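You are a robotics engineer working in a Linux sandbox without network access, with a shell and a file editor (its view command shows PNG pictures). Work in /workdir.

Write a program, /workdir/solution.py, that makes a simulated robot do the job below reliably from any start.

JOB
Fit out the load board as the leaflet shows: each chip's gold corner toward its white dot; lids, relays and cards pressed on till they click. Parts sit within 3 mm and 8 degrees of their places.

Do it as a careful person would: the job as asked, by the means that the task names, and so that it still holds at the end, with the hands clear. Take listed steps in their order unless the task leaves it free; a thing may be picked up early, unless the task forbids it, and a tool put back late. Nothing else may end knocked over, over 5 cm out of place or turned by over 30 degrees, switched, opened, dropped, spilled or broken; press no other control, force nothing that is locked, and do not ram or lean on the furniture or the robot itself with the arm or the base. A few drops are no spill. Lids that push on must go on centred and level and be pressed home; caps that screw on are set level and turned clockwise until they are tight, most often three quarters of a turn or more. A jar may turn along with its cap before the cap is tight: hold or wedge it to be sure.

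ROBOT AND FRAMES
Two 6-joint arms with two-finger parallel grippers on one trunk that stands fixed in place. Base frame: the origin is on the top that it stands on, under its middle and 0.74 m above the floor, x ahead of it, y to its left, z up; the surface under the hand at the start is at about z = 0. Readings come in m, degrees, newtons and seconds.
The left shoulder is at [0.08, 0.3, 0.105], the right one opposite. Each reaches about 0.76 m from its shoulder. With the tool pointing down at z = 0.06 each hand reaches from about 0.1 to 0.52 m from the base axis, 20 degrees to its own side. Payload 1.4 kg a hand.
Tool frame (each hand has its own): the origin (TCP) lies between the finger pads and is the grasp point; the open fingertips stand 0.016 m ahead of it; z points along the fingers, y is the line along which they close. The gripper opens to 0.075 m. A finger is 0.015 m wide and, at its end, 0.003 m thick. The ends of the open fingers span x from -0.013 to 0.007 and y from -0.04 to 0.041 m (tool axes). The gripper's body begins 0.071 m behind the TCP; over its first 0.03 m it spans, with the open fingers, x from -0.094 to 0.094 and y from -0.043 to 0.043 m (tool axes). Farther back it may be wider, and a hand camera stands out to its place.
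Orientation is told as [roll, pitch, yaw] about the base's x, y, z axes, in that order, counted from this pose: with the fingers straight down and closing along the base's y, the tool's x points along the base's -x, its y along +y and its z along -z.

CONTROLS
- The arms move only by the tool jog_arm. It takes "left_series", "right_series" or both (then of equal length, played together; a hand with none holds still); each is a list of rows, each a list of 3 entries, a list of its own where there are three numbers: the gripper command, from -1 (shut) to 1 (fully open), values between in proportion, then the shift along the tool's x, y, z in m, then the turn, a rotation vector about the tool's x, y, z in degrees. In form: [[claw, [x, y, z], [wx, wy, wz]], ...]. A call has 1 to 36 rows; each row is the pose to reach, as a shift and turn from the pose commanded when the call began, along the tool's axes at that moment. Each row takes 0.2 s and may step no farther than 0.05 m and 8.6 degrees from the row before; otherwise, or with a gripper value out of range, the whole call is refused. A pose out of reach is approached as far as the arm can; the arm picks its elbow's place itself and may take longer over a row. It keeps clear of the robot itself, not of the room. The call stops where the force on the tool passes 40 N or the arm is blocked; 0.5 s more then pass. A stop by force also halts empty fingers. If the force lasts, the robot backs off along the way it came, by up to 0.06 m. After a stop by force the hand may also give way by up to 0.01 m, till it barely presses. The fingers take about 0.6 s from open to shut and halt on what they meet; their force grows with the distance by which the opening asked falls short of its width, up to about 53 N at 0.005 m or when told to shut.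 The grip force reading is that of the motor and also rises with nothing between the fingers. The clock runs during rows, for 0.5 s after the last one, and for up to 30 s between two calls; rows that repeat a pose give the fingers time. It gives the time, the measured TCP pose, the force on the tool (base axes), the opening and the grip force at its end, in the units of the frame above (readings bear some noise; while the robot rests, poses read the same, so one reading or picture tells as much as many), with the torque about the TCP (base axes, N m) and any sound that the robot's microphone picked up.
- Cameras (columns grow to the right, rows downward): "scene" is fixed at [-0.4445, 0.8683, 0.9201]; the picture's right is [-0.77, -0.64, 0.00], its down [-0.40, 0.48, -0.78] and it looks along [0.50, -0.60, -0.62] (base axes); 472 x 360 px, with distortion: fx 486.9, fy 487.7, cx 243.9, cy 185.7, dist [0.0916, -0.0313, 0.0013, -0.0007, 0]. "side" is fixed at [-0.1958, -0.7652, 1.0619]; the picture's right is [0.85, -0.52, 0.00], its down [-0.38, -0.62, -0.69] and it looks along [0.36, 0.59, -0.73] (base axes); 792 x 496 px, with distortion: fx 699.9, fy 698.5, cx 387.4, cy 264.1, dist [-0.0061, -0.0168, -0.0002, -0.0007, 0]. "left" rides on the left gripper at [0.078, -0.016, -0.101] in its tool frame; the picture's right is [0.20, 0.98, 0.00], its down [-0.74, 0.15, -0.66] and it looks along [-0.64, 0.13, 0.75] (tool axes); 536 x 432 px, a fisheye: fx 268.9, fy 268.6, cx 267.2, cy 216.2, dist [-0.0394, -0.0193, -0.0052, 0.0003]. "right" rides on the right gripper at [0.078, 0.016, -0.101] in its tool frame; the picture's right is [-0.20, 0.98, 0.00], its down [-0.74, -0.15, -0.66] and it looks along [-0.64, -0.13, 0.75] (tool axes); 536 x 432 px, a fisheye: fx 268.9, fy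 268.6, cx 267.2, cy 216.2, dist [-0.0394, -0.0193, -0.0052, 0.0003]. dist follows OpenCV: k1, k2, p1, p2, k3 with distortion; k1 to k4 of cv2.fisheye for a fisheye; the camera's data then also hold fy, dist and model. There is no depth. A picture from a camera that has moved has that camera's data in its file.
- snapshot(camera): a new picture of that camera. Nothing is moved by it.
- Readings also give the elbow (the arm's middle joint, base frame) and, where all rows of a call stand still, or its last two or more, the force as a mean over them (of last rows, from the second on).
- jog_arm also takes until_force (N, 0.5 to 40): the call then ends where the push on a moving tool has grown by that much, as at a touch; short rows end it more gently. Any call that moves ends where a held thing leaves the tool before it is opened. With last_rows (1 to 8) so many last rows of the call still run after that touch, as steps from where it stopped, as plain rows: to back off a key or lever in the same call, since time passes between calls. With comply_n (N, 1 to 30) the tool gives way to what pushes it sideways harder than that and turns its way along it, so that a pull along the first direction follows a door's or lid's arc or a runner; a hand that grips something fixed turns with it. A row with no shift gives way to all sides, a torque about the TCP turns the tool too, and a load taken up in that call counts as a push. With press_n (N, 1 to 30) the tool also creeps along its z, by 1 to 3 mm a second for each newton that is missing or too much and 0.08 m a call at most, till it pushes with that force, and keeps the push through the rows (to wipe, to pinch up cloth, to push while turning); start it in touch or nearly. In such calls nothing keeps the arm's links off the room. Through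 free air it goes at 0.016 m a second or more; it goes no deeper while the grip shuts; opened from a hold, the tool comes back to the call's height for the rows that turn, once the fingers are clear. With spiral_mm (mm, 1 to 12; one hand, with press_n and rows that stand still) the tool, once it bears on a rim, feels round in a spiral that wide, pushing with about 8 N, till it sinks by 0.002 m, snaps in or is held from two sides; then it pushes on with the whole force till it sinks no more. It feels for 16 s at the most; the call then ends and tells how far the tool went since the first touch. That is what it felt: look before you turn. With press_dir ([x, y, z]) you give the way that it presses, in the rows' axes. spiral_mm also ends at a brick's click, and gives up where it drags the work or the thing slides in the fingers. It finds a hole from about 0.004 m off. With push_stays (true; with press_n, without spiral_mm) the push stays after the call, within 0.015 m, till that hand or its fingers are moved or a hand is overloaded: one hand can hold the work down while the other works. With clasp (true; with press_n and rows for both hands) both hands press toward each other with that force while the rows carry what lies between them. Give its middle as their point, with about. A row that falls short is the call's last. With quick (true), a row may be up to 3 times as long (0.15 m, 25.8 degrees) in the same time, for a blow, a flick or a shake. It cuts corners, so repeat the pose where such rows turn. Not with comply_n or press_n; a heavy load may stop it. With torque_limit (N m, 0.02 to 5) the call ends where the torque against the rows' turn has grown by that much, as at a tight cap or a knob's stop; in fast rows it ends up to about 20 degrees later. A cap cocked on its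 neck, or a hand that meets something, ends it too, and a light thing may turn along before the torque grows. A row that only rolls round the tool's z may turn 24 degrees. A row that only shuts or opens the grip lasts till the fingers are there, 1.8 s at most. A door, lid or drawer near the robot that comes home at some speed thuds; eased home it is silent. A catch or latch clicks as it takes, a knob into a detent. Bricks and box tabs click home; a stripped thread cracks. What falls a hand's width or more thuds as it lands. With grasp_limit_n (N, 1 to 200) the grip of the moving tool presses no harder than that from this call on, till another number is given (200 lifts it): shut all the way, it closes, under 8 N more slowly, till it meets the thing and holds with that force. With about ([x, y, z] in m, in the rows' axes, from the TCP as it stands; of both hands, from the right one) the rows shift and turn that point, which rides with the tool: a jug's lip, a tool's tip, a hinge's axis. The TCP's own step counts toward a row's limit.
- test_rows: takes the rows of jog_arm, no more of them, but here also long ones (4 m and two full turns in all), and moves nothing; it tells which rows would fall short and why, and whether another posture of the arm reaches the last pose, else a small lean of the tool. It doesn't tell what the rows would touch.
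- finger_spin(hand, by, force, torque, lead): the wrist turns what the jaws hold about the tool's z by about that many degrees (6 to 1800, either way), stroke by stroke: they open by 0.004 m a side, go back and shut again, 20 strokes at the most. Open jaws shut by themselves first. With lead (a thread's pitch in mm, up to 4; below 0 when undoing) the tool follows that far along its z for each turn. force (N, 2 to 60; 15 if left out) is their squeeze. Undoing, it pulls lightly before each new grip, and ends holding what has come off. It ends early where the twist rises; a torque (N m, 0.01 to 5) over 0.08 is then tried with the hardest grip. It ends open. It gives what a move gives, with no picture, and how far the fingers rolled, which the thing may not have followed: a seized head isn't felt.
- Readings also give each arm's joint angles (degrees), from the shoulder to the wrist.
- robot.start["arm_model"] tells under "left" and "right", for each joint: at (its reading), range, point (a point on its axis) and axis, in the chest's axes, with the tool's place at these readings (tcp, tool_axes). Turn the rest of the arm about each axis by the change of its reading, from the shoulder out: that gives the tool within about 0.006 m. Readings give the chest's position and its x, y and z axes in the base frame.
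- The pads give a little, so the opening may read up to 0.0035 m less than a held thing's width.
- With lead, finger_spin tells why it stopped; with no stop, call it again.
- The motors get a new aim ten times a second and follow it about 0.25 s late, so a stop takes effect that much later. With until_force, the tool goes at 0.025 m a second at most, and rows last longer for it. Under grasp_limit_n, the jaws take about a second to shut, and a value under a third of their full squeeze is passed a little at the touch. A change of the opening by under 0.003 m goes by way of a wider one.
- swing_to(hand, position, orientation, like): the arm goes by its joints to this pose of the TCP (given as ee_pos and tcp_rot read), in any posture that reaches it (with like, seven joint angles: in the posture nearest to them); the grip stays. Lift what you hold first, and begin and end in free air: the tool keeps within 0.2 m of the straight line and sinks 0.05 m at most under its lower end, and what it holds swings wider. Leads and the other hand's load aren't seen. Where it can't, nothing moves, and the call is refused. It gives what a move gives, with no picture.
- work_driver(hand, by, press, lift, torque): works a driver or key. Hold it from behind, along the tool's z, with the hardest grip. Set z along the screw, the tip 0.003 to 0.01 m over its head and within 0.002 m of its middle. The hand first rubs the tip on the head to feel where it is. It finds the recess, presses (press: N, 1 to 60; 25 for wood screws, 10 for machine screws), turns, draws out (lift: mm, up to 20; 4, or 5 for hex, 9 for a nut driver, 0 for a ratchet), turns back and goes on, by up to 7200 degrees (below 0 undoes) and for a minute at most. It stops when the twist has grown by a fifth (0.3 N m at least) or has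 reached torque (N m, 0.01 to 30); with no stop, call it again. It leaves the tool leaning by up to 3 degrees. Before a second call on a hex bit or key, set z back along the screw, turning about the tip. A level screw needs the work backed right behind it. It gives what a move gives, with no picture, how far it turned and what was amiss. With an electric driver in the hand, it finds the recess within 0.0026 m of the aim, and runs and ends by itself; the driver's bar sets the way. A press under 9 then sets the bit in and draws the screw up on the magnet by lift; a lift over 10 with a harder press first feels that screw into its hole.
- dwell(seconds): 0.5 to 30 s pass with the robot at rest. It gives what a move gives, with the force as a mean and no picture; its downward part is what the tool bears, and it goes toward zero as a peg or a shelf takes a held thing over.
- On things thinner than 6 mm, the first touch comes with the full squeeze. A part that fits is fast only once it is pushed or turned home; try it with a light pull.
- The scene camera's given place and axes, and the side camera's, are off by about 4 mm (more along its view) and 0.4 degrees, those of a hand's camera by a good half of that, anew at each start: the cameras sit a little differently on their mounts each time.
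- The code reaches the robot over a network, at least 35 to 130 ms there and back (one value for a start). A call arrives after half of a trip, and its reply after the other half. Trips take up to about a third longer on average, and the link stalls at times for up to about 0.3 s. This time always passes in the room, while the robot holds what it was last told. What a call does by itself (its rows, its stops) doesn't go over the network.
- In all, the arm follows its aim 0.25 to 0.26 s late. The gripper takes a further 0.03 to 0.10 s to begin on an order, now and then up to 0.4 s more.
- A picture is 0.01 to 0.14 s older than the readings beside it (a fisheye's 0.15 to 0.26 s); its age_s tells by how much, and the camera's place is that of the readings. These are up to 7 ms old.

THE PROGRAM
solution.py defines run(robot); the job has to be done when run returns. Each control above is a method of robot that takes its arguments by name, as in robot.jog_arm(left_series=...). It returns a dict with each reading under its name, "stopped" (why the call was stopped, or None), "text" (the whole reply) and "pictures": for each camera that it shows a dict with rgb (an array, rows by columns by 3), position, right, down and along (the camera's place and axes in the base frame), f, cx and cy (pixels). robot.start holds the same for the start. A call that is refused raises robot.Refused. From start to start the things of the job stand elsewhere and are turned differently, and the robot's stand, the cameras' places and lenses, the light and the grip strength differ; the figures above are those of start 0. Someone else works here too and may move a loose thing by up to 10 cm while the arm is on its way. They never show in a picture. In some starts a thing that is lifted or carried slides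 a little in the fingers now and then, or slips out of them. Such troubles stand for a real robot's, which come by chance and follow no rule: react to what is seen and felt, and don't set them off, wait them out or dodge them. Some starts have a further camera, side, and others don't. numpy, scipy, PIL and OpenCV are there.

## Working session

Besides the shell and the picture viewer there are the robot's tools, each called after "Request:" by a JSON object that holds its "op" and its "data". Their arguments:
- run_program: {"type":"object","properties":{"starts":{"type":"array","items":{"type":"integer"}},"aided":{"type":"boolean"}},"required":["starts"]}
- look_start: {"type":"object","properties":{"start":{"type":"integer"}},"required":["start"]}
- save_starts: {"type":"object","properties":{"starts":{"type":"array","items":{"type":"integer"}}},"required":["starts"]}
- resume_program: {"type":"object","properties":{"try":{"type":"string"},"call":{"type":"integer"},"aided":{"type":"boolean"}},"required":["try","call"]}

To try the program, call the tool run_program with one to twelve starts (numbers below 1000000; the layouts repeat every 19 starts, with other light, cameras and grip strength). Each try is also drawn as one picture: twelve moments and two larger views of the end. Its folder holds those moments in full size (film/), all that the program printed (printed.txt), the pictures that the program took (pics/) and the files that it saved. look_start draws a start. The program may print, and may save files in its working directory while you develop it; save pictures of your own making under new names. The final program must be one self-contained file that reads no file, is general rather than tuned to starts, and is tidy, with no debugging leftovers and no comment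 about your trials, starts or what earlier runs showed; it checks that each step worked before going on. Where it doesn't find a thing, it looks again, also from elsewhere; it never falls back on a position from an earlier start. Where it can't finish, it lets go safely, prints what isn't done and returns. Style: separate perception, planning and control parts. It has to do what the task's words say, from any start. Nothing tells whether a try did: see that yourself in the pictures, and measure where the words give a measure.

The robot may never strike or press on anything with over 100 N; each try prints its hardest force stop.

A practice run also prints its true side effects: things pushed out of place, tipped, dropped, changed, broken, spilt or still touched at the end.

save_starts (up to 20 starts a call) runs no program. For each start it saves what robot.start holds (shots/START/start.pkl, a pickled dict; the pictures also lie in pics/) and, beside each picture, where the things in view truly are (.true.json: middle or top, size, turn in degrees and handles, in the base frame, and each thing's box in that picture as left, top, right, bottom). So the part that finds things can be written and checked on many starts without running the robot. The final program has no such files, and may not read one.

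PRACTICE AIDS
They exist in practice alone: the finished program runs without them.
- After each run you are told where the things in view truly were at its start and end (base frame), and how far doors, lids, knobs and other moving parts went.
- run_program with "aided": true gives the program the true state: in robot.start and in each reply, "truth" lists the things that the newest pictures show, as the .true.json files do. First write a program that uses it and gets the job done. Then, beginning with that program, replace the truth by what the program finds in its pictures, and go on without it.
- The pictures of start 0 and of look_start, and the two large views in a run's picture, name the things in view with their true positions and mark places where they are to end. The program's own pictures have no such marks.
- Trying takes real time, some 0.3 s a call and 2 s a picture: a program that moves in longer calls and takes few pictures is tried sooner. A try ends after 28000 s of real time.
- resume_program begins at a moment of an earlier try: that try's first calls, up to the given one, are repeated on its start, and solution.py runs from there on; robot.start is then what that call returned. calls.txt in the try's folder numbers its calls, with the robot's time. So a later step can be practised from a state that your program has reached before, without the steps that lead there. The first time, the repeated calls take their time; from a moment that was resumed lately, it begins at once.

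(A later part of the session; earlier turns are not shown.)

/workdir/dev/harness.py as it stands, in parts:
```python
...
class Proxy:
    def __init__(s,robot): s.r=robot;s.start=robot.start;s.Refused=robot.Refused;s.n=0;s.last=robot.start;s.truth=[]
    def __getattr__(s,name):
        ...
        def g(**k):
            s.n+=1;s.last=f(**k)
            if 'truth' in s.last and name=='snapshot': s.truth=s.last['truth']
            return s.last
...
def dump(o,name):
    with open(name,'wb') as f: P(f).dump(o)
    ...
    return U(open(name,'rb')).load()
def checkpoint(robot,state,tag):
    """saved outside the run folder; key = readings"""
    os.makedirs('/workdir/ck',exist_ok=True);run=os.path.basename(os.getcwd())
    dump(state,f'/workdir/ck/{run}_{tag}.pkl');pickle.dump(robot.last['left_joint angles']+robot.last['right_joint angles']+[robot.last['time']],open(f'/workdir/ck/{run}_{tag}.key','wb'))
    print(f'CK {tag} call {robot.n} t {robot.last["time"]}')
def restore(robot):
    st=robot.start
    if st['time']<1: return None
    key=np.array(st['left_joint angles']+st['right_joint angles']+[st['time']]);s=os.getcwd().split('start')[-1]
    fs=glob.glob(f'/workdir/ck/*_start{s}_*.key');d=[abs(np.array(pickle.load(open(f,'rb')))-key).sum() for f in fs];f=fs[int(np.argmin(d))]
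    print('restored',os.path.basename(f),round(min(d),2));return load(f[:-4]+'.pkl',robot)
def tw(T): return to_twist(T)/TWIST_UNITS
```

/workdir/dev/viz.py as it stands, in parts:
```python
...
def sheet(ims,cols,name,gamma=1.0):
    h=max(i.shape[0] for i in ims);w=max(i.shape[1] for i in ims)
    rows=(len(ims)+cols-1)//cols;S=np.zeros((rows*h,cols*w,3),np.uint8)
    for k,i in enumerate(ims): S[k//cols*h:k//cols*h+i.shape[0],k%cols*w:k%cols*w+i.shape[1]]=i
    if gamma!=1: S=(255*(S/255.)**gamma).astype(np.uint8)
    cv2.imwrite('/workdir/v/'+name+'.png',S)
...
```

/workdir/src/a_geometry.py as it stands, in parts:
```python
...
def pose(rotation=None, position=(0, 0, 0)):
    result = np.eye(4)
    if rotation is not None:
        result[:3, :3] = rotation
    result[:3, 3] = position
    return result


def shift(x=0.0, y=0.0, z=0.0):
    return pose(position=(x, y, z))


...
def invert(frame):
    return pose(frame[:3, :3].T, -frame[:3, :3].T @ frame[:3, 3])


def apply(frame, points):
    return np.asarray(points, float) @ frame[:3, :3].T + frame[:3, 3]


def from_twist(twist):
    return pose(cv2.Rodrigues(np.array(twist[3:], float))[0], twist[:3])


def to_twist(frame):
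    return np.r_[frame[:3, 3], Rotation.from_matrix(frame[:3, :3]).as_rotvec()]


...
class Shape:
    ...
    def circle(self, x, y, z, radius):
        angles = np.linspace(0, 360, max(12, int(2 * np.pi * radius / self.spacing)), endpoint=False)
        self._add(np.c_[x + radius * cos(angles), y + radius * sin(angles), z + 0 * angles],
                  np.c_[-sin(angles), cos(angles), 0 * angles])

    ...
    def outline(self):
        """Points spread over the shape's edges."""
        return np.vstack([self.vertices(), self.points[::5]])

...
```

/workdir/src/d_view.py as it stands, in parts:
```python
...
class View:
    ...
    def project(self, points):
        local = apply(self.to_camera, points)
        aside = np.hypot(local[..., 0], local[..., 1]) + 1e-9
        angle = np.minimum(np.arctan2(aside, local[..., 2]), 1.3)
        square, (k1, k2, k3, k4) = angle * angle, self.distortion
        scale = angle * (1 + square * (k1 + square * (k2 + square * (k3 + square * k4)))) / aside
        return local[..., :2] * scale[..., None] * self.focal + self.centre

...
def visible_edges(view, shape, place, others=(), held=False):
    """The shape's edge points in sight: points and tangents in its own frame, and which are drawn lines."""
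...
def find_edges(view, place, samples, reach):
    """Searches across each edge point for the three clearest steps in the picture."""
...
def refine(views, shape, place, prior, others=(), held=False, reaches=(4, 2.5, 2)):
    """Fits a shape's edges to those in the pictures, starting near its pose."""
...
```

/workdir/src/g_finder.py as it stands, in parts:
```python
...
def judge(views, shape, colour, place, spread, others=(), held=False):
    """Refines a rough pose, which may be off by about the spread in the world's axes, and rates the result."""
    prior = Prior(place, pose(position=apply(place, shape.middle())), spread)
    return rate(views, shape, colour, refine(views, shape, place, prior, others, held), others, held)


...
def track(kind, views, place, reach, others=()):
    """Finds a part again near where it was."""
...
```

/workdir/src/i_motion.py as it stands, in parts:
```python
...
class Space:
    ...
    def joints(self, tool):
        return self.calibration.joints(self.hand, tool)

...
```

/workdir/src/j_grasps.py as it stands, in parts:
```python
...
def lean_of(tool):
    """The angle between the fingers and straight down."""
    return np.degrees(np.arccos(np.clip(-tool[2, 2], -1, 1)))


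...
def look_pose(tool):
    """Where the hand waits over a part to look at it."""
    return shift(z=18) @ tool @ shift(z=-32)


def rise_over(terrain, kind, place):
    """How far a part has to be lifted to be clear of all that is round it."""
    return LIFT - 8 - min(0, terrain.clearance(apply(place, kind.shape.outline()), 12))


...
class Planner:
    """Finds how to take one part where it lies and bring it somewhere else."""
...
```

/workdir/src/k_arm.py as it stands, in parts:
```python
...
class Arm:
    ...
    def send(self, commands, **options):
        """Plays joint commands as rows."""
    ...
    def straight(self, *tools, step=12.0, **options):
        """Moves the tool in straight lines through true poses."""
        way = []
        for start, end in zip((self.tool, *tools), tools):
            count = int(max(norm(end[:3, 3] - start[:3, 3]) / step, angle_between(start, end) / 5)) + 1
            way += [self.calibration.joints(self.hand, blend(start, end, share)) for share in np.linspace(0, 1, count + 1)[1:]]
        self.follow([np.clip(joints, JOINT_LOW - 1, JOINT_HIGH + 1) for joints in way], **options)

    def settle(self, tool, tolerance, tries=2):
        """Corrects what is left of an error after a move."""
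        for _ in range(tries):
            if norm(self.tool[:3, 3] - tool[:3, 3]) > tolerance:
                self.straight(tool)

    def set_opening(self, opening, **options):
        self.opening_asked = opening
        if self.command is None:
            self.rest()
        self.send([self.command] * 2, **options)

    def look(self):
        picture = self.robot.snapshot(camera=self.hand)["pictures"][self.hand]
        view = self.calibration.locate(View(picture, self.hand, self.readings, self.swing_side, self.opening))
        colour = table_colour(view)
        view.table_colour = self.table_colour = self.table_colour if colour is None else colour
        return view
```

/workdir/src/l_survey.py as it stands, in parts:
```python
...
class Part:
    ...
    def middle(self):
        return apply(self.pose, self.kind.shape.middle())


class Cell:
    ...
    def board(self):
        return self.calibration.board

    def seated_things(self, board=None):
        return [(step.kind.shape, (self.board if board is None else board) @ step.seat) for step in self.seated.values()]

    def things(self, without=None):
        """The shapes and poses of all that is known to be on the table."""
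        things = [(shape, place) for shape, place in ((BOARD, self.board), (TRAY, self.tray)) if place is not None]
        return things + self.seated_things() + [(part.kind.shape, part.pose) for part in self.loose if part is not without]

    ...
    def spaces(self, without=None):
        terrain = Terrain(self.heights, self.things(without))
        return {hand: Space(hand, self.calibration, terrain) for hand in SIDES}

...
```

Request:
{"op": "run_program", "data": {"starts": [0,1,9,4], "aided": true}}

```text
start 0: the program crashed; ended at 110 s after 52 calls; force stops 0; side effects: none; picture: runs/014_start0/film.png
truly, at the start (base frame, m): contact block middle [0.338, 0.319, 0.009], turned 77.0 degrees; chip nest middle [0.203, 0.335, 0.007], turned 176.0 degrees; set-up chip middle [0.297, -0.158, 0.025], turned -90.0 degrees; heat sink middle [0.4, 0.066, 0.014], turned -156.0 degrees; contact block middle [0.415, 0.371, 0.009], turned -126.0 degrees; chip nest middle [0.301, 0.426, 0.007], turned -47.0 degrees; set-up chip middle [0.297, -0.206, 0.025], turned 0.0 degrees; heat sink middle [0.48, -0.26, 0.014], turned 57.0 degrees; socket lid middle [0.533, 0.397, 0.005], turned 100.0 degrees; socket lid middle [0.421, 0.16, 0.005], turned 45.0 degrees; orange relay middle [0.397, 0.003, 0.015], turned 2.0 degrees; white relay middle [0.444, -0.178, 0.015], turned 2.0 degrees; orange relay middle [0.137, -0.187, 0.015], turned -104.0 degrees; orange relay middle [0.566, -0.146, 0.015], turned -38.0 degrees; red plug-in card middle [0.153, -0.292, 0.004], turned 37.0 degrees; yellow plug-in card middle [0.176, 0.098, 0.004], turned -149.0 degrees
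truly, at the end (base frame, m): contact block middle [0.338, 0.319, 0.009], turned 77.0 degrees; chip nest middle [0.203, 0.335, 0.007], turned 176.0 degrees; set-up chip middle [0.297, -0.158, 0.025], turned -90.0 degrees; heat sink middle [0.4, 0.066, 0.014], turned -156.0 degrees; contact block middle [0.415, 0.371, 0.009], turned -126.0 degrees; chip nest middle [0.301, 0.426, 0.007], turned -47.0 degrees; set-up chip middle [0.297, -0.206, 0.025], turned 0.0 degrees; heat sink middle [0.48, -0.26, 0.014], turned 57.0 degrees; socket lid middle [0.533, 0.397, 0.005], turned 100.0 degrees; socket lid middle [0.421, 0.16, 0.005], turned 45.0 degrees; orange relay middle [0.397, 0.003, 0.015], turned 2.0 degrees; white relay middle [0.444, -0.178, 0.015], turned 2.0 degrees; orange relay middle [0.137, -0.187, 0.015], turned -104.0 degrees; orange relay middle [0.566, -0.146, 0.015], turned -38.0 degrees; red plug-in card middle [0.153, -0.292, 0.004], turned 37.0 degrees; yellow plug-in card middle [0.176, 0.098, 0.004], turned -149.0 degrees
['right', 'left'] 22 {} 202 71
Traceback (most recent call last):
  File "solution.py", line 6, in run
    checkpoint(robot,s,'survey')
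    ~~~~~~~~~~^^^^^^^^^^^^^^^^^^
  File "/workdir/dev/harness.py", line 38, in checkpoint
    dump(state,f'/workdir/ck/{run}_{tag}.pkl');pickle.dump(robot.last['left_joint angles']+robot.last['right_joint angles']+[robot.last['time']],open(f'/workdir/ck/{run}_{tag}.key','wb'))
                                                           ~~~~~~~~~~^^^^^^^^^^^^^^^^^^^^^
KeyError: 'left_joint angles'

start 1: the program crashed; ended at 118 s after 54 calls; force stops 0; side effects: none; picture: runs/014_start1/film.png
truly, at the start (base frame, m): contact block middle [0.285, 0.311, 0.009], turned 99.0 degrees; chip nest middle [0.142, 0.125, 0.007], turned -151.0 degrees; set-up chip middle [0.297, -0.258, 0.025], turned -90.0 degrees; heat sink middle [0.392, -0.121, 0.014], turned -3.0 degrees; contact block middle [0.187, 0.321, 0.009], turned 45.0 degrees; chip nest middle [0.39, 0.371, 0.007], turned 82.0 degrees; set-up chip middle [0.297, -0.306, 0.025], turned 0.0 degrees; heat sink middle [0.161, -0.345, 0.014], turned 141.0 degrees; socket lid middle [0.412, 0.022, 0.005], turned -71.0 degrees; socket lid middle [0.305, 0.207, 0.005], turned 162.0 degrees; orange relay middle [0.538, -0.315, 0.015], turned 60.0 degrees; white relay middle [0.181, -0.27, 0.015], turned -87.0 degrees; orange relay middle [0.089, -0.112, 0.015], turned -18.0 degrees; orange relay middle [0.262, -0.403, 0.015], turned 134.0 degrees; red plug-in card middle [0.352, -0.412, 0.004], turned -17.0 degrees; yellow plug-in card middle [0.149, -0.114, 0.004], turned 75.0 degrees
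truly, at the end (base frame, m): contact block middle [0.285, 0.311, 0.009], turned 99.0 degrees; chip nest middle [0.142, 0.125, 0.007], turned -151.0 degrees; set-up chip middle [0.297, -0.258, 0.025], turned -90.0 degrees; heat sink middle [0.392, -0.121, 0.014], turned -3.0 degrees; contact block middle [0.187, 0.321, 0.009], turned 45.0 degrees; chip nest middle [0.39, 0.371, 0.007], turned 82.0 degrees; set-up chip middle [0.297, -0.306, 0.025], turned 0.0 degrees; heat sink middle [0.161, -0.345, 0.014], turned 141.0 degrees; socket lid middle [0.412, 0.022, 0.005], turned -71.0 degrees; socket lid middle [0.305, 0.207, 0.005], turned 162.0 degrees; orange relay middle [0.538, -0.315, 0.015], turned 60.0 degrees; white relay middle [0.181, -0.27, 0.015], turned -87.0 degrees; orange relay middle [0.089, -0.112, 0.015], turned -18.0 degrees; orange relay middle [0.262, -0.403, 0.015], turned 134.0 degrees; red plug-in card middle [0.352, -0.412, 0.004], turned -17.0 degrees; yellow plug-in card middle [0.149, -0.114, 0.004], turned 75.0 degrees
['right', 'left'] 23 {} 207 67
Traceback (most recent call last):
  File "solution.py", line 6, in run
    checkpoint(robot,s,'survey')
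    ~~~~~~~~~~^^^^^^^^^^^^^^^^^^
  File "/workdir/dev/harness.py", line 38, in checkpoint
    dump(state,f'/workdir/ck/{run}_{tag}.pkl');pickle.dump(robot.last['left_joint angles']+robot.last['right_joint angles']+[robot.last['time']],open(f'/workdir/ck/{run}_{tag}.key','wb'))
                                                           ~~~~~~~~~~^^^^^^^^^^^^^^^^^^^^^
KeyError: 'left_joint angles'

start 9: the program crashed; ended at 124 s after 53 calls; force stops 0; side effects: none; picture: runs/014_start9/film.png
truly, at the start (base frame, m): contact block middle [0.421, 0.323, 0.009], turned 132.0 degrees; chip nest middle [0.109, 0.422, 0.007], turned -93.0 degrees; set-up chip middle [0.297, -0.058, 0.025], turned -90.0 degrees; heat sink middle [0.13, 0.04, 0.014], turned 93.0 degrees; contact block middle [0.081, 0.531, 0.009], turned 59.0 degrees; chip nest middle [0.419, 0.488, 0.007], turned 156.0 degrees; set-up chip middle [0.297, -0.106, 0.025], turned 0.0 degrees; heat sink middle [0.031, -0.082, 0.014], turned 100.0 degrees; socket lid middle [0.26, 0.476, 0.005], turned 56.0 degrees; socket lid middle [0.434, 0.213, 0.005], turned -103.0 degrees; orange relay middle [0.395, 0.043, 0.015], turned 92.0 degrees; white relay middle [0.43, 0.029, 0.015], turned 67.0 degrees; orange relay middle [0.409, 0.094, 0.015], turned -136.0 degrees; orange relay middle [0.401, -0.189, 0.008], turned 156.0 degrees; red plug-in card middle [0.142, -0.053, 0.004], turned 63.0 degrees; yellow plug-in card middle [0.515, -0.077, 0.004], turned -179.0 degrees
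truly, at the end (base frame, m): contact block middle [0.421, 0.323, 0.009], turned 132.0 degrees; chip nest middle [0.109, 0.422, 0.007], turned -93.0 degrees; set-up chip middle [0.297, -0.058, 0.025], turned -90.0 degrees; heat sink middle [0.13, 0.04, 0.014], turned 93.0 degrees; contact block middle [0.081, 0.531, 0.009], turned 59.0 degrees; chip nest middle [0.419, 0.488, 0.007], turned 156.0 degrees; set-up chip middle [0.297, -0.106, 0.025], turned 0.0 degrees; heat sink middle [0.031, -0.082, 0.014], turned 100.0 degrees; socket lid middle [0.26, 0.476, 0.005], turned 56.0 degrees; socket lid middle [0.434, 0.213, 0.005], turned -103.0 degrees; orange relay middle [0.395, 0.043, 0.015], turned 92.0 degrees; white relay middle [0.43, 0.029, 0.015], turned 67.0 degrees; orange relay middle [0.409, 0.094, 0.015], turned -136.0 degrees; orange relay middle [0.401, -0.189, 0.008], turned 156.0 degrees; red plug-in card middle [0.142, -0.053, 0.004], turned 63.0 degrees; yellow plug-in card middle [0.515, -0.077, 0.004], turned -179.0 degrees
['right', 'left'] 23 {} 208 67
Traceback (most recent call last):
  File "solution.py", line 6, in run
    checkpoint(robot,s,'survey')
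    ~~~~~~~~~~^^^^^^^^^^^^^^^^^^
  File "/workdir/dev/harness.py", line 38, in checkpoint
    dump(state,f'/workdir/ck/{run}_{tag}.pkl');pickle.dump(robot.last['left_joint angles']+robot.last['right_joint angles']+[robot.last['time']],open(f'/workdir/ck/{run}_{tag}.key','wb'))
                                                           ~~~~~~~~~~^^^^^^^^^^^^^^^^^^^^^
KeyError: 'left_joint angles'

start 4: the program crashed; ended at 98 s after 43 calls; force stops 0; side effects: none; picture: runs/014_start4/film.png
truly, at the start (base frame, m): contact block middle [0.318, 0.576, 0.009], turned 15.0 degrees; chip nest middle [0.431, 0.678, 0.007], turned -105.0 degrees; set-up chip middle [0.297, 0.142, 0.025], turned -90.0 degrees; heat sink middle [0.167, 0.495, 0.014], turned -83.0 degrees; contact block middle [0.212, 0.755, 0.009], turned -62.0 degrees; chip nest middle [0.325, 0.771, 0.007], turned -95.0 degrees; set-up chip middle [0.297, 0.094, 0.025], turned 0.0 degrees; heat sink middle [0.533, 0.119, 0.014], turned -48.0 degrees; socket lid middle [0.426, 0.768, 0.005], turned 41.0 degrees; socket lid middle [0.108, 0.597, 0.005], turned -86.0 degrees; orange relay middle [0.414, 0.417, 0.015], turned 79.0 degrees; white relay middle [0.131, 0.112, 0.015], turned 115.0 degrees; orange relay middle [0.188, 0.034, 0.011], turned 73.0 degrees; orange relay middle [0.084, 0.144, 0.015], turned 24.0 degrees; red plug-in card middle [0.431, -0.017, 0.004], turned -115.0 degrees; yellow plug-in card middle [0.292, -0.012, 0.004], turned 114.0 degrees
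truly, at the end (base frame, m): contact block middle [0.318, 0.576, 0.009], turned 15.0 degrees; chip nest middle [0.431, 0.678, 0.007], turned -105.0 degrees; set-up chip middle [0.297, 0.142, 0.025], turned -90.0 degrees; heat sink middle [0.167, 0.495, 0.014], turned -83.0 degrees; contact block middle [0.212, 0.755, 0.009], turned -62.0 degrees; chip nest middle [0.325, 0.771, 0.007], turned -95.0 degrees; set-up chip middle [0.297, 0.094, 0.025], turned 0.0 degrees; heat sink middle [0.533, 0.119, 0.014], turned -48.0 degrees; socket lid middle [0.426, 0.768, 0.005], turned 41.0 degrees; socket lid middle [0.108, 0.597, 0.005], turned -86.0 degrees; orange relay middle [0.414, 0.417, 0.015], turned 79.0 degrees; white relay middle [0.131, 0.112, 0.015], turned 115.0 degrees; orange relay middle [0.188, 0.034, 0.011], turned 73.0 degrees; orange relay middle [0.084, 0.144, 0.015], turned 24.0 degrees; red plug-in card middle [0.431, -0.017, 0.004], turned -115.0 degrees; yellow plug-in card middle [0.292, -0.012, 0.004], turned 114.0 degrees
['left'] 18 {} 175 58
Traceback (most recent call last):
  File "solution.py", line 6, in run
    checkpoint(robot,s,'survey')
    ~~~~~~~~~~^^^^^^^^^^^^^^^^^^
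  File "/workdir/dev/harness.py", line 38, in checkpoint
    dump(state,f'/workdir/ck/{run}_{tag}.pkl');pickle.dump(robot.last['left_joint angles']+robot.last['right_joint angles']+[robot.last['time']],open(f'/workdir/ck/{run}_{tag}.key','wb'))
                                                           ~~~~~~~~~~^^^^^^^^^^^^^^^^^^^^^
KeyError: 'left_joint angles'
```

```bash
cd /workdir; python - <<'E'
s=open('dev/harness.py').read()
i=s.index('def checkpoint');j=s.index('def tw(T)')
s=s[:i]+'''def checkpoint(robot,state,tag):
    os.makedirs('/workdir/ck',exist_ok=True);run=os.path.basename(os.getcwd())
    dump(state,f'/workdir/ck/{run}_{tag}@{robot.last["time"]}.pkl');log(f'CK {tag} call {robot.n} t {robot.last["time"]}')
def restore(robot):
    st=robot.start
    if st['time']<1: return None
    s=os.getcwd().split('start')[-1];fs=sorted(glob.glob(f'/workdir/ck/*_start{s}_*@*.pkl'))[::-1]
    d=[abs(float(f.split('@')[1][:-4])-st['time']) for f in fs];f=fs[int(np.argmin(d))]
    log('restored',os.path.basename(f),round(min(d),2));return load(f,robot)
def log(*a):
    with open('log.txt','a') as f: print(*[round(x,2) if isinstance(x,float) else x for x in a],file=f)
def show(name,view,*things,z=2.0,box=500,at=None):
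    """overlay picture; things = (shape,pose,others,held)"""
    c=view.project(apply(things[0][1],things[0][0].middle()) if at is None else at)
    A=np.array([[z,0,box/2-z*c[0]],[0,z,box/2-z*c[1]]]);im=cv2.warpAffine(view.rgb[:,:,::-1].copy(),A,(box,box),flags=cv2.INTER_CUBIC);im=(255*(im/255.)**.7).astype(np.uint8)
    for S,T,others,held in things:
        pts=visible_edges(view,S,T,others,held)
        if len(pts[0])>3:
            e=find_edges(view,T,pts,2)
            for q,r in zip(e.pixels,abs(e.offsets).min(1)): cv2.circle(im,tuple(np.round((A@[*q,1])*8).astype(int)),6,((255,255,0) if held else (0,255,0)) if r<.7 else (0,0,255),-1,cv2.LINE_AA,3)
    im=np.ascontiguousarray(im);cv2.putText(im,name,(5,18),0,.55,(0,255,255));show.n+=1;cv2.imwrite('s%03d_%s.jpg'%(show.n,name.replace(' ','_')),im,[1,88])
show.n=0
import builtins;builtins.log=log;builtins.show=show;builtins.tw=lambda T:tw(T)
'''+s[j:]
open('dev/harness.py','w').write(s)
E
for s in 0 1 9 4; do t=$(tail -1 runs/014_start$s/calls.txt); echo $s $t; mv ck/014_start${s}_survey.pkl "ck/014_start${s}_survey@$(echo $t | cut -d' ' -f2).pkl"; done; ls -la ck
cat > dev/sh.py <<'E'
import sys,glob,cv2;sys.path[:0]=['/workdir/dev']
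from viz import sheet
# usage: sh.py run pattern [cols] [scale] [from] [to]
a=sys.argv;fs=sorted(sum([glob.glob(f'/workdir/runs/{a[1]}*/s*{p}*.jpg') for p in a[2].split(',')],[]));sc=float(a[4]) if len(a)>4 else .8
fs=fs[int(a[5]) if len(a)>5 else 0:int(a[6]) if len(a)>6 else None][:24]
sheet([cv2.resize(cv2.imread(f),None,fx=sc,fy=sc,interpolation=cv2.INTER_AREA) for f in fs],int(a[3]) if len(a)>3 else 3,'sv');print(len(fs))
E
cat > src/m_handling.py <<'E'
from l_survey import *


# ======================================================================================================================
# Control: taking a part and setting it down
# ======================================================================================================================

IN_HAND_SPREAD = np.array([1.5, 0.4, 1.5, 0.7, 2.0, 0.7])


class Lost(Exception):
    """A part is not where it was thought to be."""


class Handling:
    """One move of one part by one hand."""

    def __init__(self, cell, part, move):
        self.cell, self.part, self.move, self.kind = cell, part, move, part.kind
        self.arm, self.grip = cell.arms[move.hand], move.grip.frame

    @property
    def held(self):
        """The part's pose while it is in the hand."""
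        return self.arm.tool @ invert(self.grip)

    def travel(self, tool, carrying):
        load = apply(invert(self.grip), self.kind.shape.outline()) if carrying else np.zeros((0, 3))
        self.cell.travel(self.move.hand, self.cell.calibration.joints(self.move.hand, tool), load,
                         self.part if carrying else None)

    def approach(self):
        """Looks at the part from close above; tells whether it still lies as planned."""
        self.arm.set_opening(self.move.opening)
        self.travel(look_pose(self.part.pose @ self.grip), False)
        view, before, others = self.arm.look(), self.part.pose, self.cell.things(self.part)
        match = track(self.kind, [view], before, 12, others)
        match = judge([view], self.kind.shape, self.kind.colour, match.pose, (3, 3, 2.5, 1.2, 1.2, 3), others)
        log(' approach', match.quality, tw(invert(before) @ match.pose))  #D
        show('approach ' + self.kind.name, view, (self.kind.shape, match.pose, others, False))  #D
        if match.quality < FAIR_MATCH:
            raise Lost("it is not there")
        self.part.pose = match.pose
        return True

    def take(self):
        tool = self.part.pose @ self.grip
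        rise = rise_over(self.cell.spaces(self.part)[self.move.hand].terrain, self.kind, self.part.pose)
        self.arm.straight(shift(z=14) @ tool, shift(z=1) @ tool)
        log(' down', tw(invert(tool) @ self.arm.tool))  #D
        self.arm.settle(tool, 0.8)
        log(' settled', tw(invert(tool) @ self.arm.tool))  #D
        self.arm.set_opening(0)
        log(' closed', self.arm.opening, tw(invert(tool) @ self.arm.tool))  #D
        self.grip = self.centred(invert(self.part.pose) @ self.arm.tool)
        self.arm.straight(shift(z=rise + 6) @ self.arm.tool)
        log(' lifted', self.arm.opening)  #D

    def centred(self, grip):
        """The grip once the jaws have squared and centred the part."""
        twist = to_twist(invert(self.move.grip.frame) @ grip)
        return self.move.grip.frame @ from_twist(twist * (1, 0, 1, 0, 1, 0))

    def sight_held(self, view, spread=IN_HAND_SPREAD):
        prior = Prior(self.held, self.arm.tool @ pose(position=PAD_MIDDLE), spread)
        fit = refine([view], self.kind.shape, self.held, prior, held=True)
        log('  held', fit.support, fit.count, tw(invert(prior.frame) @ fit.pose @ invert(self.held) @ prior.frame))  #D
        self.grip = invert(fit.pose) @ self.arm.tool
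        return fit

    def sight_seat(self, view, board):
        others = self.cell.seated_things(board) + [(self.kind.shape, self.held)]
        fit = refine([view], BOARD, board, Prior(board, board, (4, 4, 4, 1.5, 1.5, 1.5)), others, reaches=(7, 4, 2.5, 2))
        log('  board', fit.support, fit.count, tw(invert(board) @ fit.pose))  #D
        show('seat ' + self.kind.name, view, (self.kind.shape, self.held, (), True), (BOARD, fit.pose, others, False), z=1.6)  #D
        return fit
E
cat > solution.py <<'E'
import sys;sys.path[:0]=['/workdir/dev']
from harness import *
def plan(cell,step):
    best=None
    for p in [p for p in cell.loose if p.kind is step.kind]:
        sp={h:x for h,x in cell.spaces(p).items() if h in cell.hands}
        m,fin=Planner(sp,p.kind).plan(p.pose,cell.board@step.seat,[])
        if m and (best is None or m.cost<best[1].cost): best=p,m
    return best
def run(robot):
    robot=Proxy(robot);s=restore(robot);cell=s.cell
    for step in STEPS[:4]:
        p,m=plan(cell,step);log(step.name,m.hand,m.cost);H=Handling(cell,p,m);a=H.arm;H.approach();H.take()
        seat=invert(cell.board)@m.goal;board=cell.board;up=step.kind.entry-step.seat[2,3]
        H.travel(shift(z=up+12)@board@seat@H.grip,True)
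        for k,dz in enumerate((3,3)):
            v=a.look();H.sight_held(v);board=H.sight_seat(v,board).pose
            t=board@shift(z=up+dz)@seat@H.grip;log('  off',tw(invert(board@seat)@H.held));a.straight(t);a.settle(t,.5);log('  now',tw(invert(board@seat)@H.held))
        for dz in(up-5,up/2-3,-2,-8):
            a.straight(board@shift(z=dz)@seat@H.grip,free=False);log('  dz',dz,tw(invert(board@seat)@H.held),a.reply[m.hand+'_wrist_force'],[l for l in a.reply['text'].split('\n') if 'sound' in l.lower() or 'click' in l])
        a.straight(board@seat@H.grip,free=False);a.set_opening(m.grip.hold.width+6);a.straight(shift(z=up+12)@a.tool)
        cell.loose.remove(p);cell.seated[step.name]=step
        v=a.look();show('done',v,(step.kind.shape,board@seat,(),False));log([t for t in robot.truth if t['name']==step.kind.name])
    log(a.reply['text'])
E
```

```text
0 52 109.5 s snapshot
1 54 117.5 s snapshot
9 53 123.5 s snapshot
4 43 97.8 s snapshot
total 39728
drwxr-xr-x  2 agent agent     4096 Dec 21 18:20 .
drwxr-xr-x 10 agent agent     4096 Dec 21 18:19 ..
-rw-r--r--  1 agent agent 10379943 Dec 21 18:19 014_start0_survey@109.5.pkl
-rw-r--r--  1 agent agent 10689062 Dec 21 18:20 014_start1_survey@117.5.pkl
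-rw-r--r--  1 agent agent  8733046 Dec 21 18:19 014_start4_survey@97.8.pkl
-rw-r--r--  1 agent agent 10860659 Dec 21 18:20 014_start9_survey@123.5.pkl
```

Request:
{"op": "resume_program", "data": {"try": "014_start1", "call": 54, "aided": true}}

```text
start 1: the program ran to its end; ended at 251 s after 99 calls; force stops 0; side effects: none; picture: runs/015_start1/film.png
truly, at the start (base frame, m): contact block middle [0.285, 0.311, 0.009], turned 99.0 degrees; chip nest middle [0.142, 0.125, 0.007], turned -151.0 degrees; set-up chip middle [0.297, -0.258, 0.025], turned -90.0 degrees; heat sink middle [0.392, -0.121, 0.014], turned -3.0 degrees; contact block middle [0.187, 0.321, 0.009], turned 45.0 degrees; chip nest middle [0.39, 0.371, 0.007], turned 82.0 degrees; set-up chip middle [0.297, -0.306, 0.025], turned 0.0 degrees; heat sink middle [0.161, -0.345, 0.014], turned 141.0 degrees; socket lid middle [0.412, 0.022, 0.005], turned -71.0 degrees; socket lid middle [0.305, 0.207, 0.005], turned 162.0 degrees; orange relay middle [0.538, -0.315, 0.015], turned 60.0 degrees; white relay middle [0.181, -0.27, 0.015], turned -87.0 degrees; orange relay middle [0.089, -0.112, 0.015], turned -18.0 degrees; orange relay middle [0.262, -0.403, 0.015], turned 134.0 degrees; red plug-in card middle [0.352, -0.412, 0.004], turned -17.0 degrees; yellow plug-in card middle [0.149, -0.114, 0.004], turned 75.0 degrees
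truly, at the end (base frame, m): contact block middle [0.264, -0.069, 0.022], turned 90.0 degrees; chip nest middle [0.264, 0.019, 0.03], turned -90.0 degrees; set-up chip middle [0.297, -0.258, 0.025], turned -90.0 degrees; heat sink middle [0.392, -0.121, 0.014], turned -3.0 degrees; contact block middle [0.264, 0.019, 0.022], turned 90.0 degrees; chip nest middle [0.264, -0.069, 0.03], turned 90.0 degrees; set-up chip middle [0.297, -0.306, 0.025], turned 0.0 degrees; heat sink middle [0.161, -0.345, 0.014], turned 141.0 degrees; socket lid middle [0.412, 0.022, 0.005], turned -71.0 degrees; socket lid middle [0.305, 0.207, 0.005], turned 162.0 degrees; orange relay middle [0.538, -0.315, 0.015], turned 60.0 degrees; white relay middle [0.181, -0.27, 0.015], turned -87.0 degrees; orange relay middle [0.089, -0.112, 0.015], turned -18.0 degrees; orange relay middle [0.262, -0.403, 0.015], turned 134.0 degrees; red plug-in card middle [0.352, -0.412, 0.004], turned -17.0 degrees; yellow plug-in card middle [0.149, -0.114, 0.004], turned 75.0 degrees
```

```bash
cd /workdir; cat runs/015_start1/log.txt; python dev/sh.py 015 '' 4 .6
```

```text
restored 014_start1_survey@117.5.pkl 0.5
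contact block on site 1 left 0.61
 approach 2.39 [ 1.04  1.19 -0.3  -0.18  0.71 -0.2 ]
 down [ 0.67 -1.04 -0.71  0.17  0.37  0.38]
 settled [ 0.25  0.07 -0.52 -0.04 -0.23 -0.33]
 closed 54.8 [-0.11  0.01 -0.54 -0.24 -0.23 -0.34]
 lifted 54.8
  held 0.9 213 [-0.18 -0.05 -0.11  0.01 -0.31 -0.06]
  board 0.87 970 [-1.22 -0.24 -0.32 -0.02  0.26 -0.09]
  off [-1.42  0.17 41.68  0.07  0.45  0.32]
  now [ 0.13 -0.34 32.74  0.06  0.04 -0.38]
  held 0.9 213 [-0.03 -0.    0.03 -0.03 -0.06 -0.02]
  board 0.88 955 [ 0.42  0.54 -0.09 -0.09 -0.07 -0.02]
  off [ 0.49  0.26 32.9  -0.06  0.04 -0.34]
  now [-0.55  0.43 32.9   0.06 -0.06  0.13]
  dz 25.0 [-0.11  0.58 26.75 -0.06  0.24 -0.34] [0.3, 0.4, 1.3] []
  dz 12.0 [ 0.08 -0.26 10.51 -0.23  0.04  0.12] [0.1, -0.1, 1.1] []
  dz -2 [-0.68  0.01  0.26  0.16  0.05  0.13] [1.2, -0.7, 4.4] []
  dz -8 [ 0.23  0.44  0.07  0.05  0.25 -0.14] [2.5, -1.5, 7.0] []
[{'name': 'contact block', 'centre': [0.285, 0.311, 0.009], 'size': [0.056, 0.042, 0.017], 'yaw': 99.0, 'tilt': 0, 'foot_top_z': [0.0, 0.017]}, {'name': 'contact block', 'centre': [0.264, 0.019, 0.022], 'size': [0.056, 0.042, 0.017], 'yaw': 90.0, 'tilt': 0, 'foot_top_z': [0.013, 0.03]}]
contact block on site 2 left 0.73
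 approach 2.39 [-0.77  0.52  0.12 -0.19 -0.86  0.07]
 down [-0.44  0.16 -0.8  -0.03  0.44 -0.01]
 settled [ 0.09  0.35 -0.49 -0.05  0.04 -0.01]
 closed 54.7 [-0.21  0.31 -0.56 -0.04 -0.05  0.06]
 lifted 54.7
  held 0.87 212 [-0.31 -0.08 -0.76 -0.23 -1.99 -0.17]
  board 0.86 788 [ 0.14  0.06  0.06 -0.1  -0.13  0.1 ]
  off [-0.58  0.01 45.6  -0.01 -2.27 -0.02]
  now [ 0.61 -0.85 31.58 -0.04 -0.07 -0.13]
  held 0.85 212 [ 0.01  0.07  0.4  -0.08  1.17 -0.1 ]
  board 0.85 870 [-0.73 -0.27  0.56 -0.05  0.1  -0.13]
  off [ 1.25 -0.58 30.56  0.09  1.    0.1 ]
  now [-1.38  0.06 31.57  0.3   0.1   0.02]
  dz 25.0 [ 0.39 -1.15 30.61 -0.38 -0.21 -0.07] [3.1, -5.4, 2.9] []
  dz 12.0 [ 0.21 -1.06 29.65 -0.87 -0.52  0.01] [1.4, -2.8, 10.6] []
  dz -2 [-0.07 -1.2  29.02 -1.65 -1.04  0.01] [0.7, -1.4, 16.4] []
  dz -8 [-0.38 -1.25 28.95 -2.43 -1.25 -0.27] [-2.2, 2.5, 16.2] []
[{'name': 'contact block', 'centre': [0.264, -0.069, 0.022], 'size': [0.056, 0.042, 0.017], 'yaw': 90.0, 'tilt': 0, 'foot_top_z': [0.013, 0.03]}, {'name': 'contact block', 'centre': [0.264, 0.019, 0.022], 'size': [0.056, 0.042, 0.017], 'yaw': 90.0, 'tilt': 0, 'foot_top_z': [0.013, 0.03]}]
chip nest on site 1 left 0.48
 approach 2.36 [ 0.55  0.74 -0.53  0.08  0.38 -0.07]
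 down [-0.62 -0.6  -1.15 -0.13  0.22 -0.05]
 settled [ 0.51  0.72 -0.29 -0.13  0.13 -0.05]
 closed 54.9 [-0.56  0.8  -0.7  -0.23  0.03 -0.15]
 lifted 54.9
  held 0.77 294 [ 0.14 -0.05 -0.57 -0.17 -0.15 -0.21]
  board 0.83 882 [-0.12  0.74 -0.4  -0.05  0.17 -0.  ]
  off [-2.22 -0.7  32.97 -0.45  0.44  0.26]
  now [-1.08  0.98 23.   -0.04 -0.15  0.16]
  held 0.76 294 [-0.02  0.   -0.06 -0.08 -0.14 -0.05]
  board 0.84 881 [-0.28 -0.06  0.25 -0.    0.06 -0.04]
  off [-1.33  0.92 22.78 -0.12  0.05  0.25]
  now [ 0.58 -0.35 22.35 -0.13 -0.15 -0.08]
  dz 15.0 [-0.22  0.63 17.38  0.08  0.06  0.23] [-0.3, 0.5, 2.0] []
  dz 7.0 [-0.15  0.05  8.54  0.26  0.26 -0.06] [-0.5, 0.1, 1.4] []
  dz -2 [-0.1  -0.07  0.25 -0.02 -0.04  0.18] [1.1, -2.1, 4.8] []
  dz -8 [ 0.73  0.49 -0.26 -0.02 -0.04 -0.02] [2.4, -2.5, 7.0] []
[{'name': 'chip nest', 'centre': [0.264, 0.019, 0.03], 'size': [0.056, 0.042, 0.013], 'yaw': -90.0, 'tilt': 0, 'foot_top_z': [0.023, 0.036]}, {'name': 'chip nest', 'centre': [0.39, 0.371, 0.007], 'size': [0.056, 0.042, 0.013], 'yaw': 82.0, 'tilt': 0, 'foot_top_z': [0.0, 0.013]}]
chip nest on site 2 left 0.63
 approach 2.45 [0.25 0.23 0.42 0.18 0.09 0.02]
 down [ 0.56 -0.51 -1.05 -0.08 -0.04  0.24]
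 settled [ 0.48 -0.48  0.6   0.23  0.06  0.34]
 closed 55.2 [-0.26 -0.58  0.57  0.04 -0.04  0.44]
 lifted 55.2
  held 0.78 290 [-0.25 -0.03 -0.56  0.11 -0.32 -0.24]
  board 0.85 786 [ 0.14  0.15  0.38 -0.05 -0.13  0.03]
  off [ 0.   -0.03 32.86  0.22  0.32  0.38]
  now [ 0.64 -0.94 22.43 -0.28  0.01  0.03]
  held 0.77 289 [-0.04 -0.01 -0.12 -0.04 -0.23 -0.  ]
  board 0.83 850 [ 0.08 -0.31  0.33 -0.09 -0.03  0.05]
  off [ 0.68 -1.2  22.16 -0.4   0.21 -0.01]
  now [-0.28 -0.26 21.4   0.11 -0.18  0.31]
  dz 15.0 [ 0.33 -0.71 13.94 -0.21  0.01 -0.03] [-0.4, 1.6, 0.6] []
  dz 7.0 [ 0.81 -0.51  7.54 -0.11  0.02 -0.14] [0.1, -0.6, 1.5] []
  dz -2 [ 0.97 -0.14 -0.73 -0.01  0.12 -0.15] [0.5, 0.3, 2.9] []
  dz -8 [ 0.09 -0.67 -1.32  0.19  0.13  0.11] [-1.2, 1.3, 4.3] []
[{'name': 'chip nest', 'centre': [0.264, 0.019, 0.03], 'size': [0.056, 0.042, 0.013], 'yaw': -90.0, 'tilt': 0, 'foot_top_z': [0.023, 0.036]}, {'name': 'chip nest', 'centre': [0.264, -0.069, 0.03], 'size': [0.056, 0.042, 0.013], 'yaw': 90.0, 'tilt': 0, 'foot_top_z': [0.023, 0.036]}]
time: 250.7
left_ee_pos: [0.264, -0.0654, 0.0731]
left_tcp_rot: [-0.3, -4.5, 2.1]
left_wrist_force: [-1.0, -0.9, -1.5]
left_moment: [-0.05, 0.01, 0.03]
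left_width: 0.0621
left_grip_force: 0.1
left_joint angles: [57.1, 36.5, 0.0, 67.5, 73.4, 93.7, 59.2]
left_elbow: [0.1558, 0.1507, 0.3188]
right_ee_pos: [0.2306, -0.5447, 0.1544]
right_tcp_rot: [-0.1, -22.1, -54.9]
right_wrist_force: [-0.9, 0.2, 1.2]
right_moment: [0.03, 0.02, 0.0]
right_width: 0.075
right_grip_force: 0.0
right_joint angles: [-55.1, -4.8, 0.0, 102.7, 60.0, 90.0, -0.2]
right_elbow: [0.0595, -0.2963, 0.3696]
left joints allow a turn about the tool's z of: [180.0, -50.0]
chest position: [0.0, 0.0, 0.105]
chest axes: [[1.0, 0.0, 0.0], [0.0, 1.0, 0.0], [0.0, 0.0, 1.0]]
16
```

View /workdir/v/sv.png

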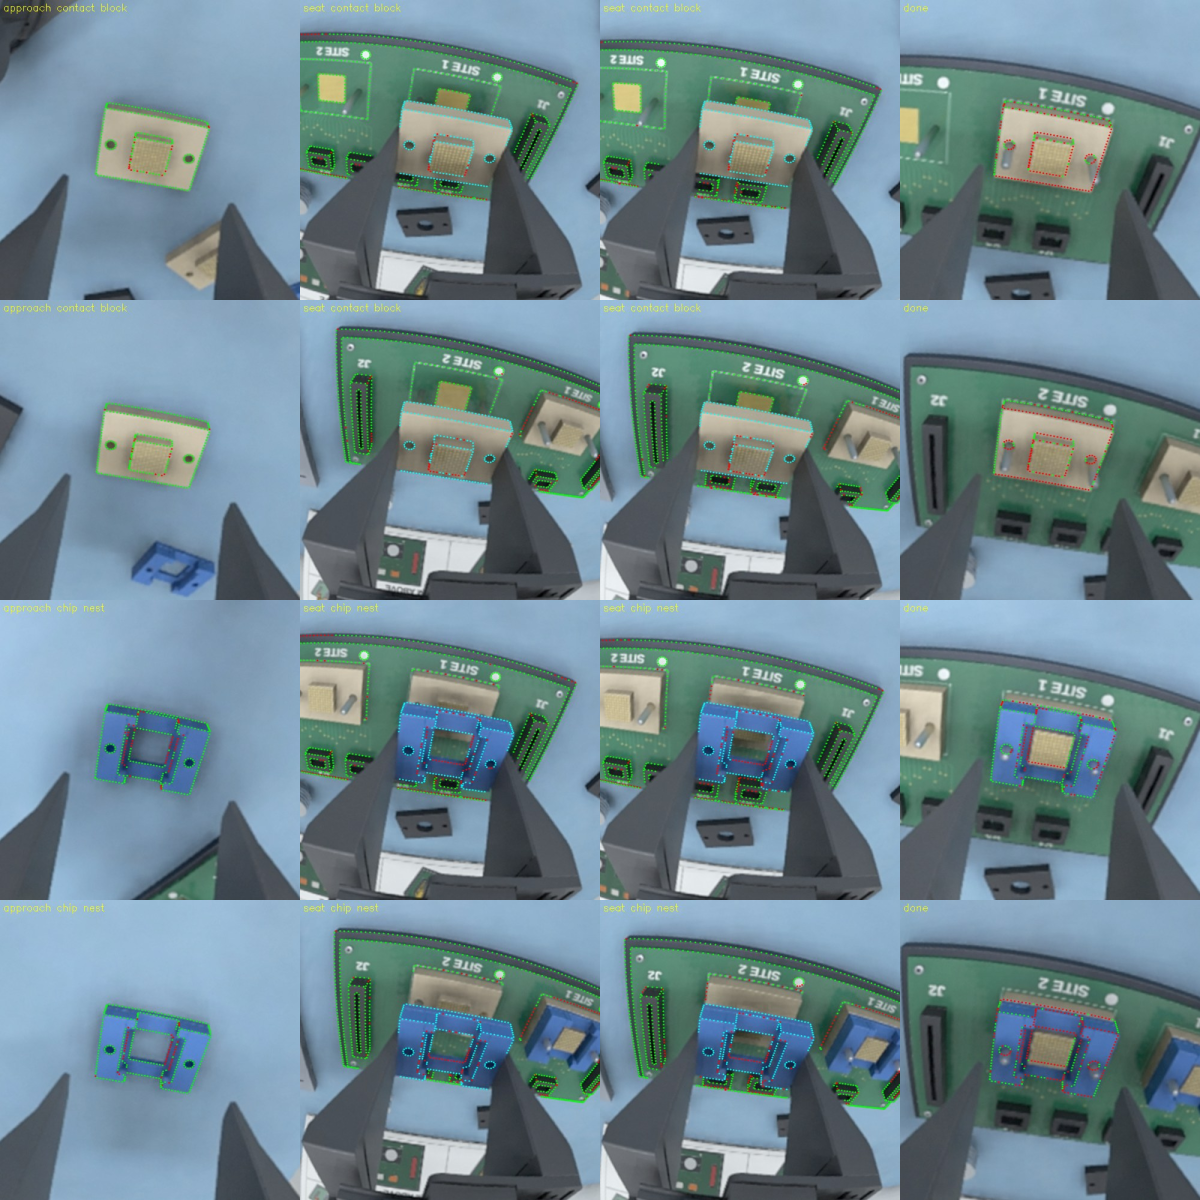

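```bash
cd /workdir; cat > solution.py <<'E'
import sys;sys.path[:0]=['/workdir/dev']
from harness import *
def plan(cell,step):
    best=None
    for p in [p for p in cell.loose if p.kind is step.kind]:
        sp={h:x for h,x in cell.spaces(p).items() if h in cell.hands}
        m,fin=Planner(sp,p.kind).plan(p.pose,cell.board@step.seat,[])
        if m and (best is None or m.cost<best[1].cost): best=p,m
    return best
def txt(a): return [l for l in a.reply['text'].split('\n') if not l.startswith(('left','right','chest','time'))]
def run(robot):
    robot=Proxy(robot);s=restore(robot);cell=s.cell
    for step in STEPS[:14]:
        if step.name in cell.seated: continue
        r=plan(cell,step)
        if r is None: log('no plan',step.name);continue
        if step.base and step.base not in cell.seated: continue
        p,m=r;log(step.name,m.hand,m.cost,lean_of(m.goal@m.grip.frame));H=Handling(cell,p,m);a=H.arm;H.approach();H.take()
        seat=invert(cell.board)@m.goal;board=cell.board;up=step.kind.entry-step.seat[2,3]
        H.travel(shift(z=up+12)@board@seat@H.grip,True)
        rel=lambda:tw(invert(board@seat)@H.held)
        for k,dz in enumerate((3,3)):
            v=a.look();H.sight_held(v);board=H.sight_seat(v,board).pose
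            t=board@shift(z=up+dz)@seat@H.grip;a.straight(t);a.settle(t,.5,3);log('  now',rel())
        a.straight(board@shift(z=up-7)@seat@H.grip,free=False);log('  in',rel(),a.reply[m.hand+'_wrist_force'],txt(a))
        if rel()[2]>up-3:
            d=a.tool[:3,:3].T@[0,0,-1];a.send([a.command]*2,press_n=8,spiral_mm=4,press_dir=d.tolist());log('  spiral',rel(),a.reply['time'],a.reply[m.hand+'_wrist_force'],txt(a));a.command=None
        for dz in(-2,-8)+(-20,-35,-50)*step.kind.clicks:
            a.straight(board@shift(z=dz)@seat@H.grip,free=False);log('  dz',dz,rel(),a.reply[m.hand+'_wrist_force'],txt(a))
            if 'click' in a.reply['text']: break
        a.straight(board@seat@H.grip,free=False);log('  eased',rel());a.set_opening(m.grip.hold.width+6);a.straight(shift(z=up+22)@a.tool)
        cell.loose.remove(p);cell.seated[step.name]=step
        v=a.look();show('done',v,(step.kind.shape,board@seat,(),False));log([(t['centre'],t['yaw'],t['tilt'],t.get('foot_top_z')) for t in robot.truth if step.kind.name in t['name']])
        checkpoint(robot,s,str(STEPS.index(step)))
E
```

```text
(no output)
```

Request:
{"op": "resume_program", "data": {"try": "014_start9", "call": 53, "aided": true}}

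```text
start 9: the program crashed; ended at 163 s after 24 calls; force stops 0; side effects: none; picture: runs/016_start9/film.png
truly, at the start (base frame, m): contact block middle [0.421, 0.323, 0.009], turned 132.0 degrees; chip nest middle [0.109, 0.422, 0.007], turned -93.0 degrees; set-up chip middle [0.297, -0.058, 0.025], turned -90.0 degrees; heat sink middle [0.13, 0.04, 0.014], turned 93.0 degrees; contact block middle [0.081, 0.531, 0.009], turned 59.0 degrees; chip nest middle [0.419, 0.488, 0.007], turned 156.0 degrees; set-up chip middle [0.297, -0.106, 0.025], turned 0.0 degrees; heat sink middle [0.031, -0.082, 0.014], turned 100.0 degrees; socket lid middle [0.26, 0.476, 0.005], turned 56.0 degrees; socket lid middle [0.434, 0.213, 0.005], turned -103.0 degrees; orange relay middle [0.395, 0.043, 0.015], turned 92.0 degrees; white relay middle [0.43, 0.029, 0.015], turned 67.0 degrees; orange relay middle [0.409, 0.094, 0.015], turned -136.0 degrees; orange relay middle [0.401, -0.189, 0.008], turned 156.0 degrees; red plug-in card middle [0.142, -0.053, 0.004], turned 63.0 degrees; yellow plug-in card middle [0.515, -0.077, 0.004], turned -179.0 degrees
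truly, at the end (base frame, m): contact block middle [0.421, 0.323, 0.009], turned 132.0 degrees; chip nest middle [0.109, 0.422, 0.007], turned -93.0 degrees; set-up chip middle [0.297, -0.058, 0.025], turned -90.0 degrees; heat sink middle [0.13, 0.04, 0.014], turned 93.0 degrees; contact block middle [0.264, 0.219, 0.022], turned -90.0 degrees; chip nest middle [0.419, 0.488, 0.007], turned 156.0 degrees; set-up chip middle [0.297, -0.106, 0.025], turned 0.0 degrees; heat sink middle [0.031, -0.082, 0.014], turned 100.0 degrees; socket lid middle [0.26, 0.476, 0.005], turned 56.0 degrees; socket lid middle [0.434, 0.213, 0.005], turned -103.0 degrees; orange relay middle [0.395, 0.043, 0.015], turned 92.0 degrees; white relay middle [0.43, 0.029, 0.015], turned 67.0 degrees; orange relay middle [0.409, 0.094, 0.015], turned -136.0 degrees; orange relay middle [0.401, -0.189, 0.008], turned 156.0 degrees; red plug-in card middle [0.142, -0.053, 0.004], turned 63.0 degrees; yellow plug-in card middle [0.515, -0.077, 0.004], turned -179.0 degrees
Traceback (most recent call last):
  File "solution.py", line 34, in run
    checkpoint(robot,s,str(STEPS.index(step)))
    ~~~~~~~~~~^^^^^^^^^^^^^^^^^^^^^^^^^^^^^^^^
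  File "/workdir/dev/harness.py", line 37, in checkpoint
    dump(state,f'/workdir/ck/{run}_{tag}@{robot.last["time"]}.pkl');log(f'CK {tag} call {robot.n} t {robot.last["time"]}')
                                          ~~~~~~~~~~^^^^^^^^
KeyError: 'time'
```

```bash
cd /workdir; sed -i "s/s.n+=1;s.last=f(\*\*k)/s.n+=1;s.last=f(**k);s.time=s.last.get('time',s.time)/; s/s.truth=\[\]$/s.truth=[];s.time=robot.start['time']/; s/robot.last\[\"time\"\]/robot.time/g" dev/harness.py; grep -n "time" dev/harness.py | head; head -3 runs/016_start9/calls.txt; tail -3 runs/016_start9/calls.txt; cat runs/016_start9/log.txt
```

```text
2:import sys,time,pickle,io,copyreg,glob;sys.path[:0]=['/workdir/src','/workdir/dev']
9:    def __init__(s,robot): s.r=robot;s.start=robot.start;s.Refused=robot.Refused;s.n=0;s.last=robot.start;s.truth=[];s.time=robot.start['time']
13:            s.n+=1;s.last=f(**k);s.time=s.last.get('time',s.time)
37:    dump(state,f'/workdir/ck/{run}_{tag}@{robot.time}.pkl');log(f'CK {tag} call {robot.n} t {robot.time}')
40:    if st['time']<1: return None
42:    d=[abs(float(f.split('@')[1][:-4])-st['time']) for f in fs];f=fs[int(np.argmin(d))]
1 5.6 s swing_to
2 9.4 s jog_arm
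3 10.2 s swing_to
75 161.6 s jog_arm
76 163.3 s jog_arm
77 163.4 s snapshot
restored 014_start9_survey@123.5.pkl 0.1
contact block on site 1 left 0.61 0.0
 approach 2.15 [-0.43  0.31  0.76 -0.08  0.8   0.12]
 down [ 1.01  0.73 -0.8  -0.19 -0.16  0.24]
 settled [ 0.33 -0.22  0.54 -0.01  0.15  0.14]
 closed 54.9 [-0.07 -0.09  0.34  0.08  0.15  0.04]
 lifted 54.9
  held 0.89 213 [-0.7  -0.14 -0.03 -0.02 -0.96 -0.05]
  board 0.87 955 [-0.9   0.09 -1.08  0.06  0.33 -0.  ]
  now [-0.35  0.34 33.14  0.16  0.13 -0.18]
  held 0.9 213 [-0.02 -0.    0.03 -0.07 -0.   -0.02]
  board 0.87 935 [ 0.83 -0.32  1.01 -0.04 -0.17  0.01]
  now [-1.01 -0.14 32.39  0.07  0.41  0.12]
  in [-0.2   0.26 23.26  0.05 -0.08 -0.08] [1.3, -0.8, 0.3] []
  dz -2 [ 0.09 -0.15 -0.22 -0.16 -0.17  0.23] [-0.1, -0.2, 3.3] []
  dz -8 [ 0.34 -0.07 -0.52 -0.05 -0.18  0.07] [0.9, 0.7, 7.5] []
  eased [-0.3   0.13 -0.03 -0.04 -0.07 -0.17]
[([0.421, 0.323, 0.009], 132.0, 0, [0.0, 0.017]), ([0.264, 0.219, 0.022], -90.0, 0, [0.013, 0.03])]
```

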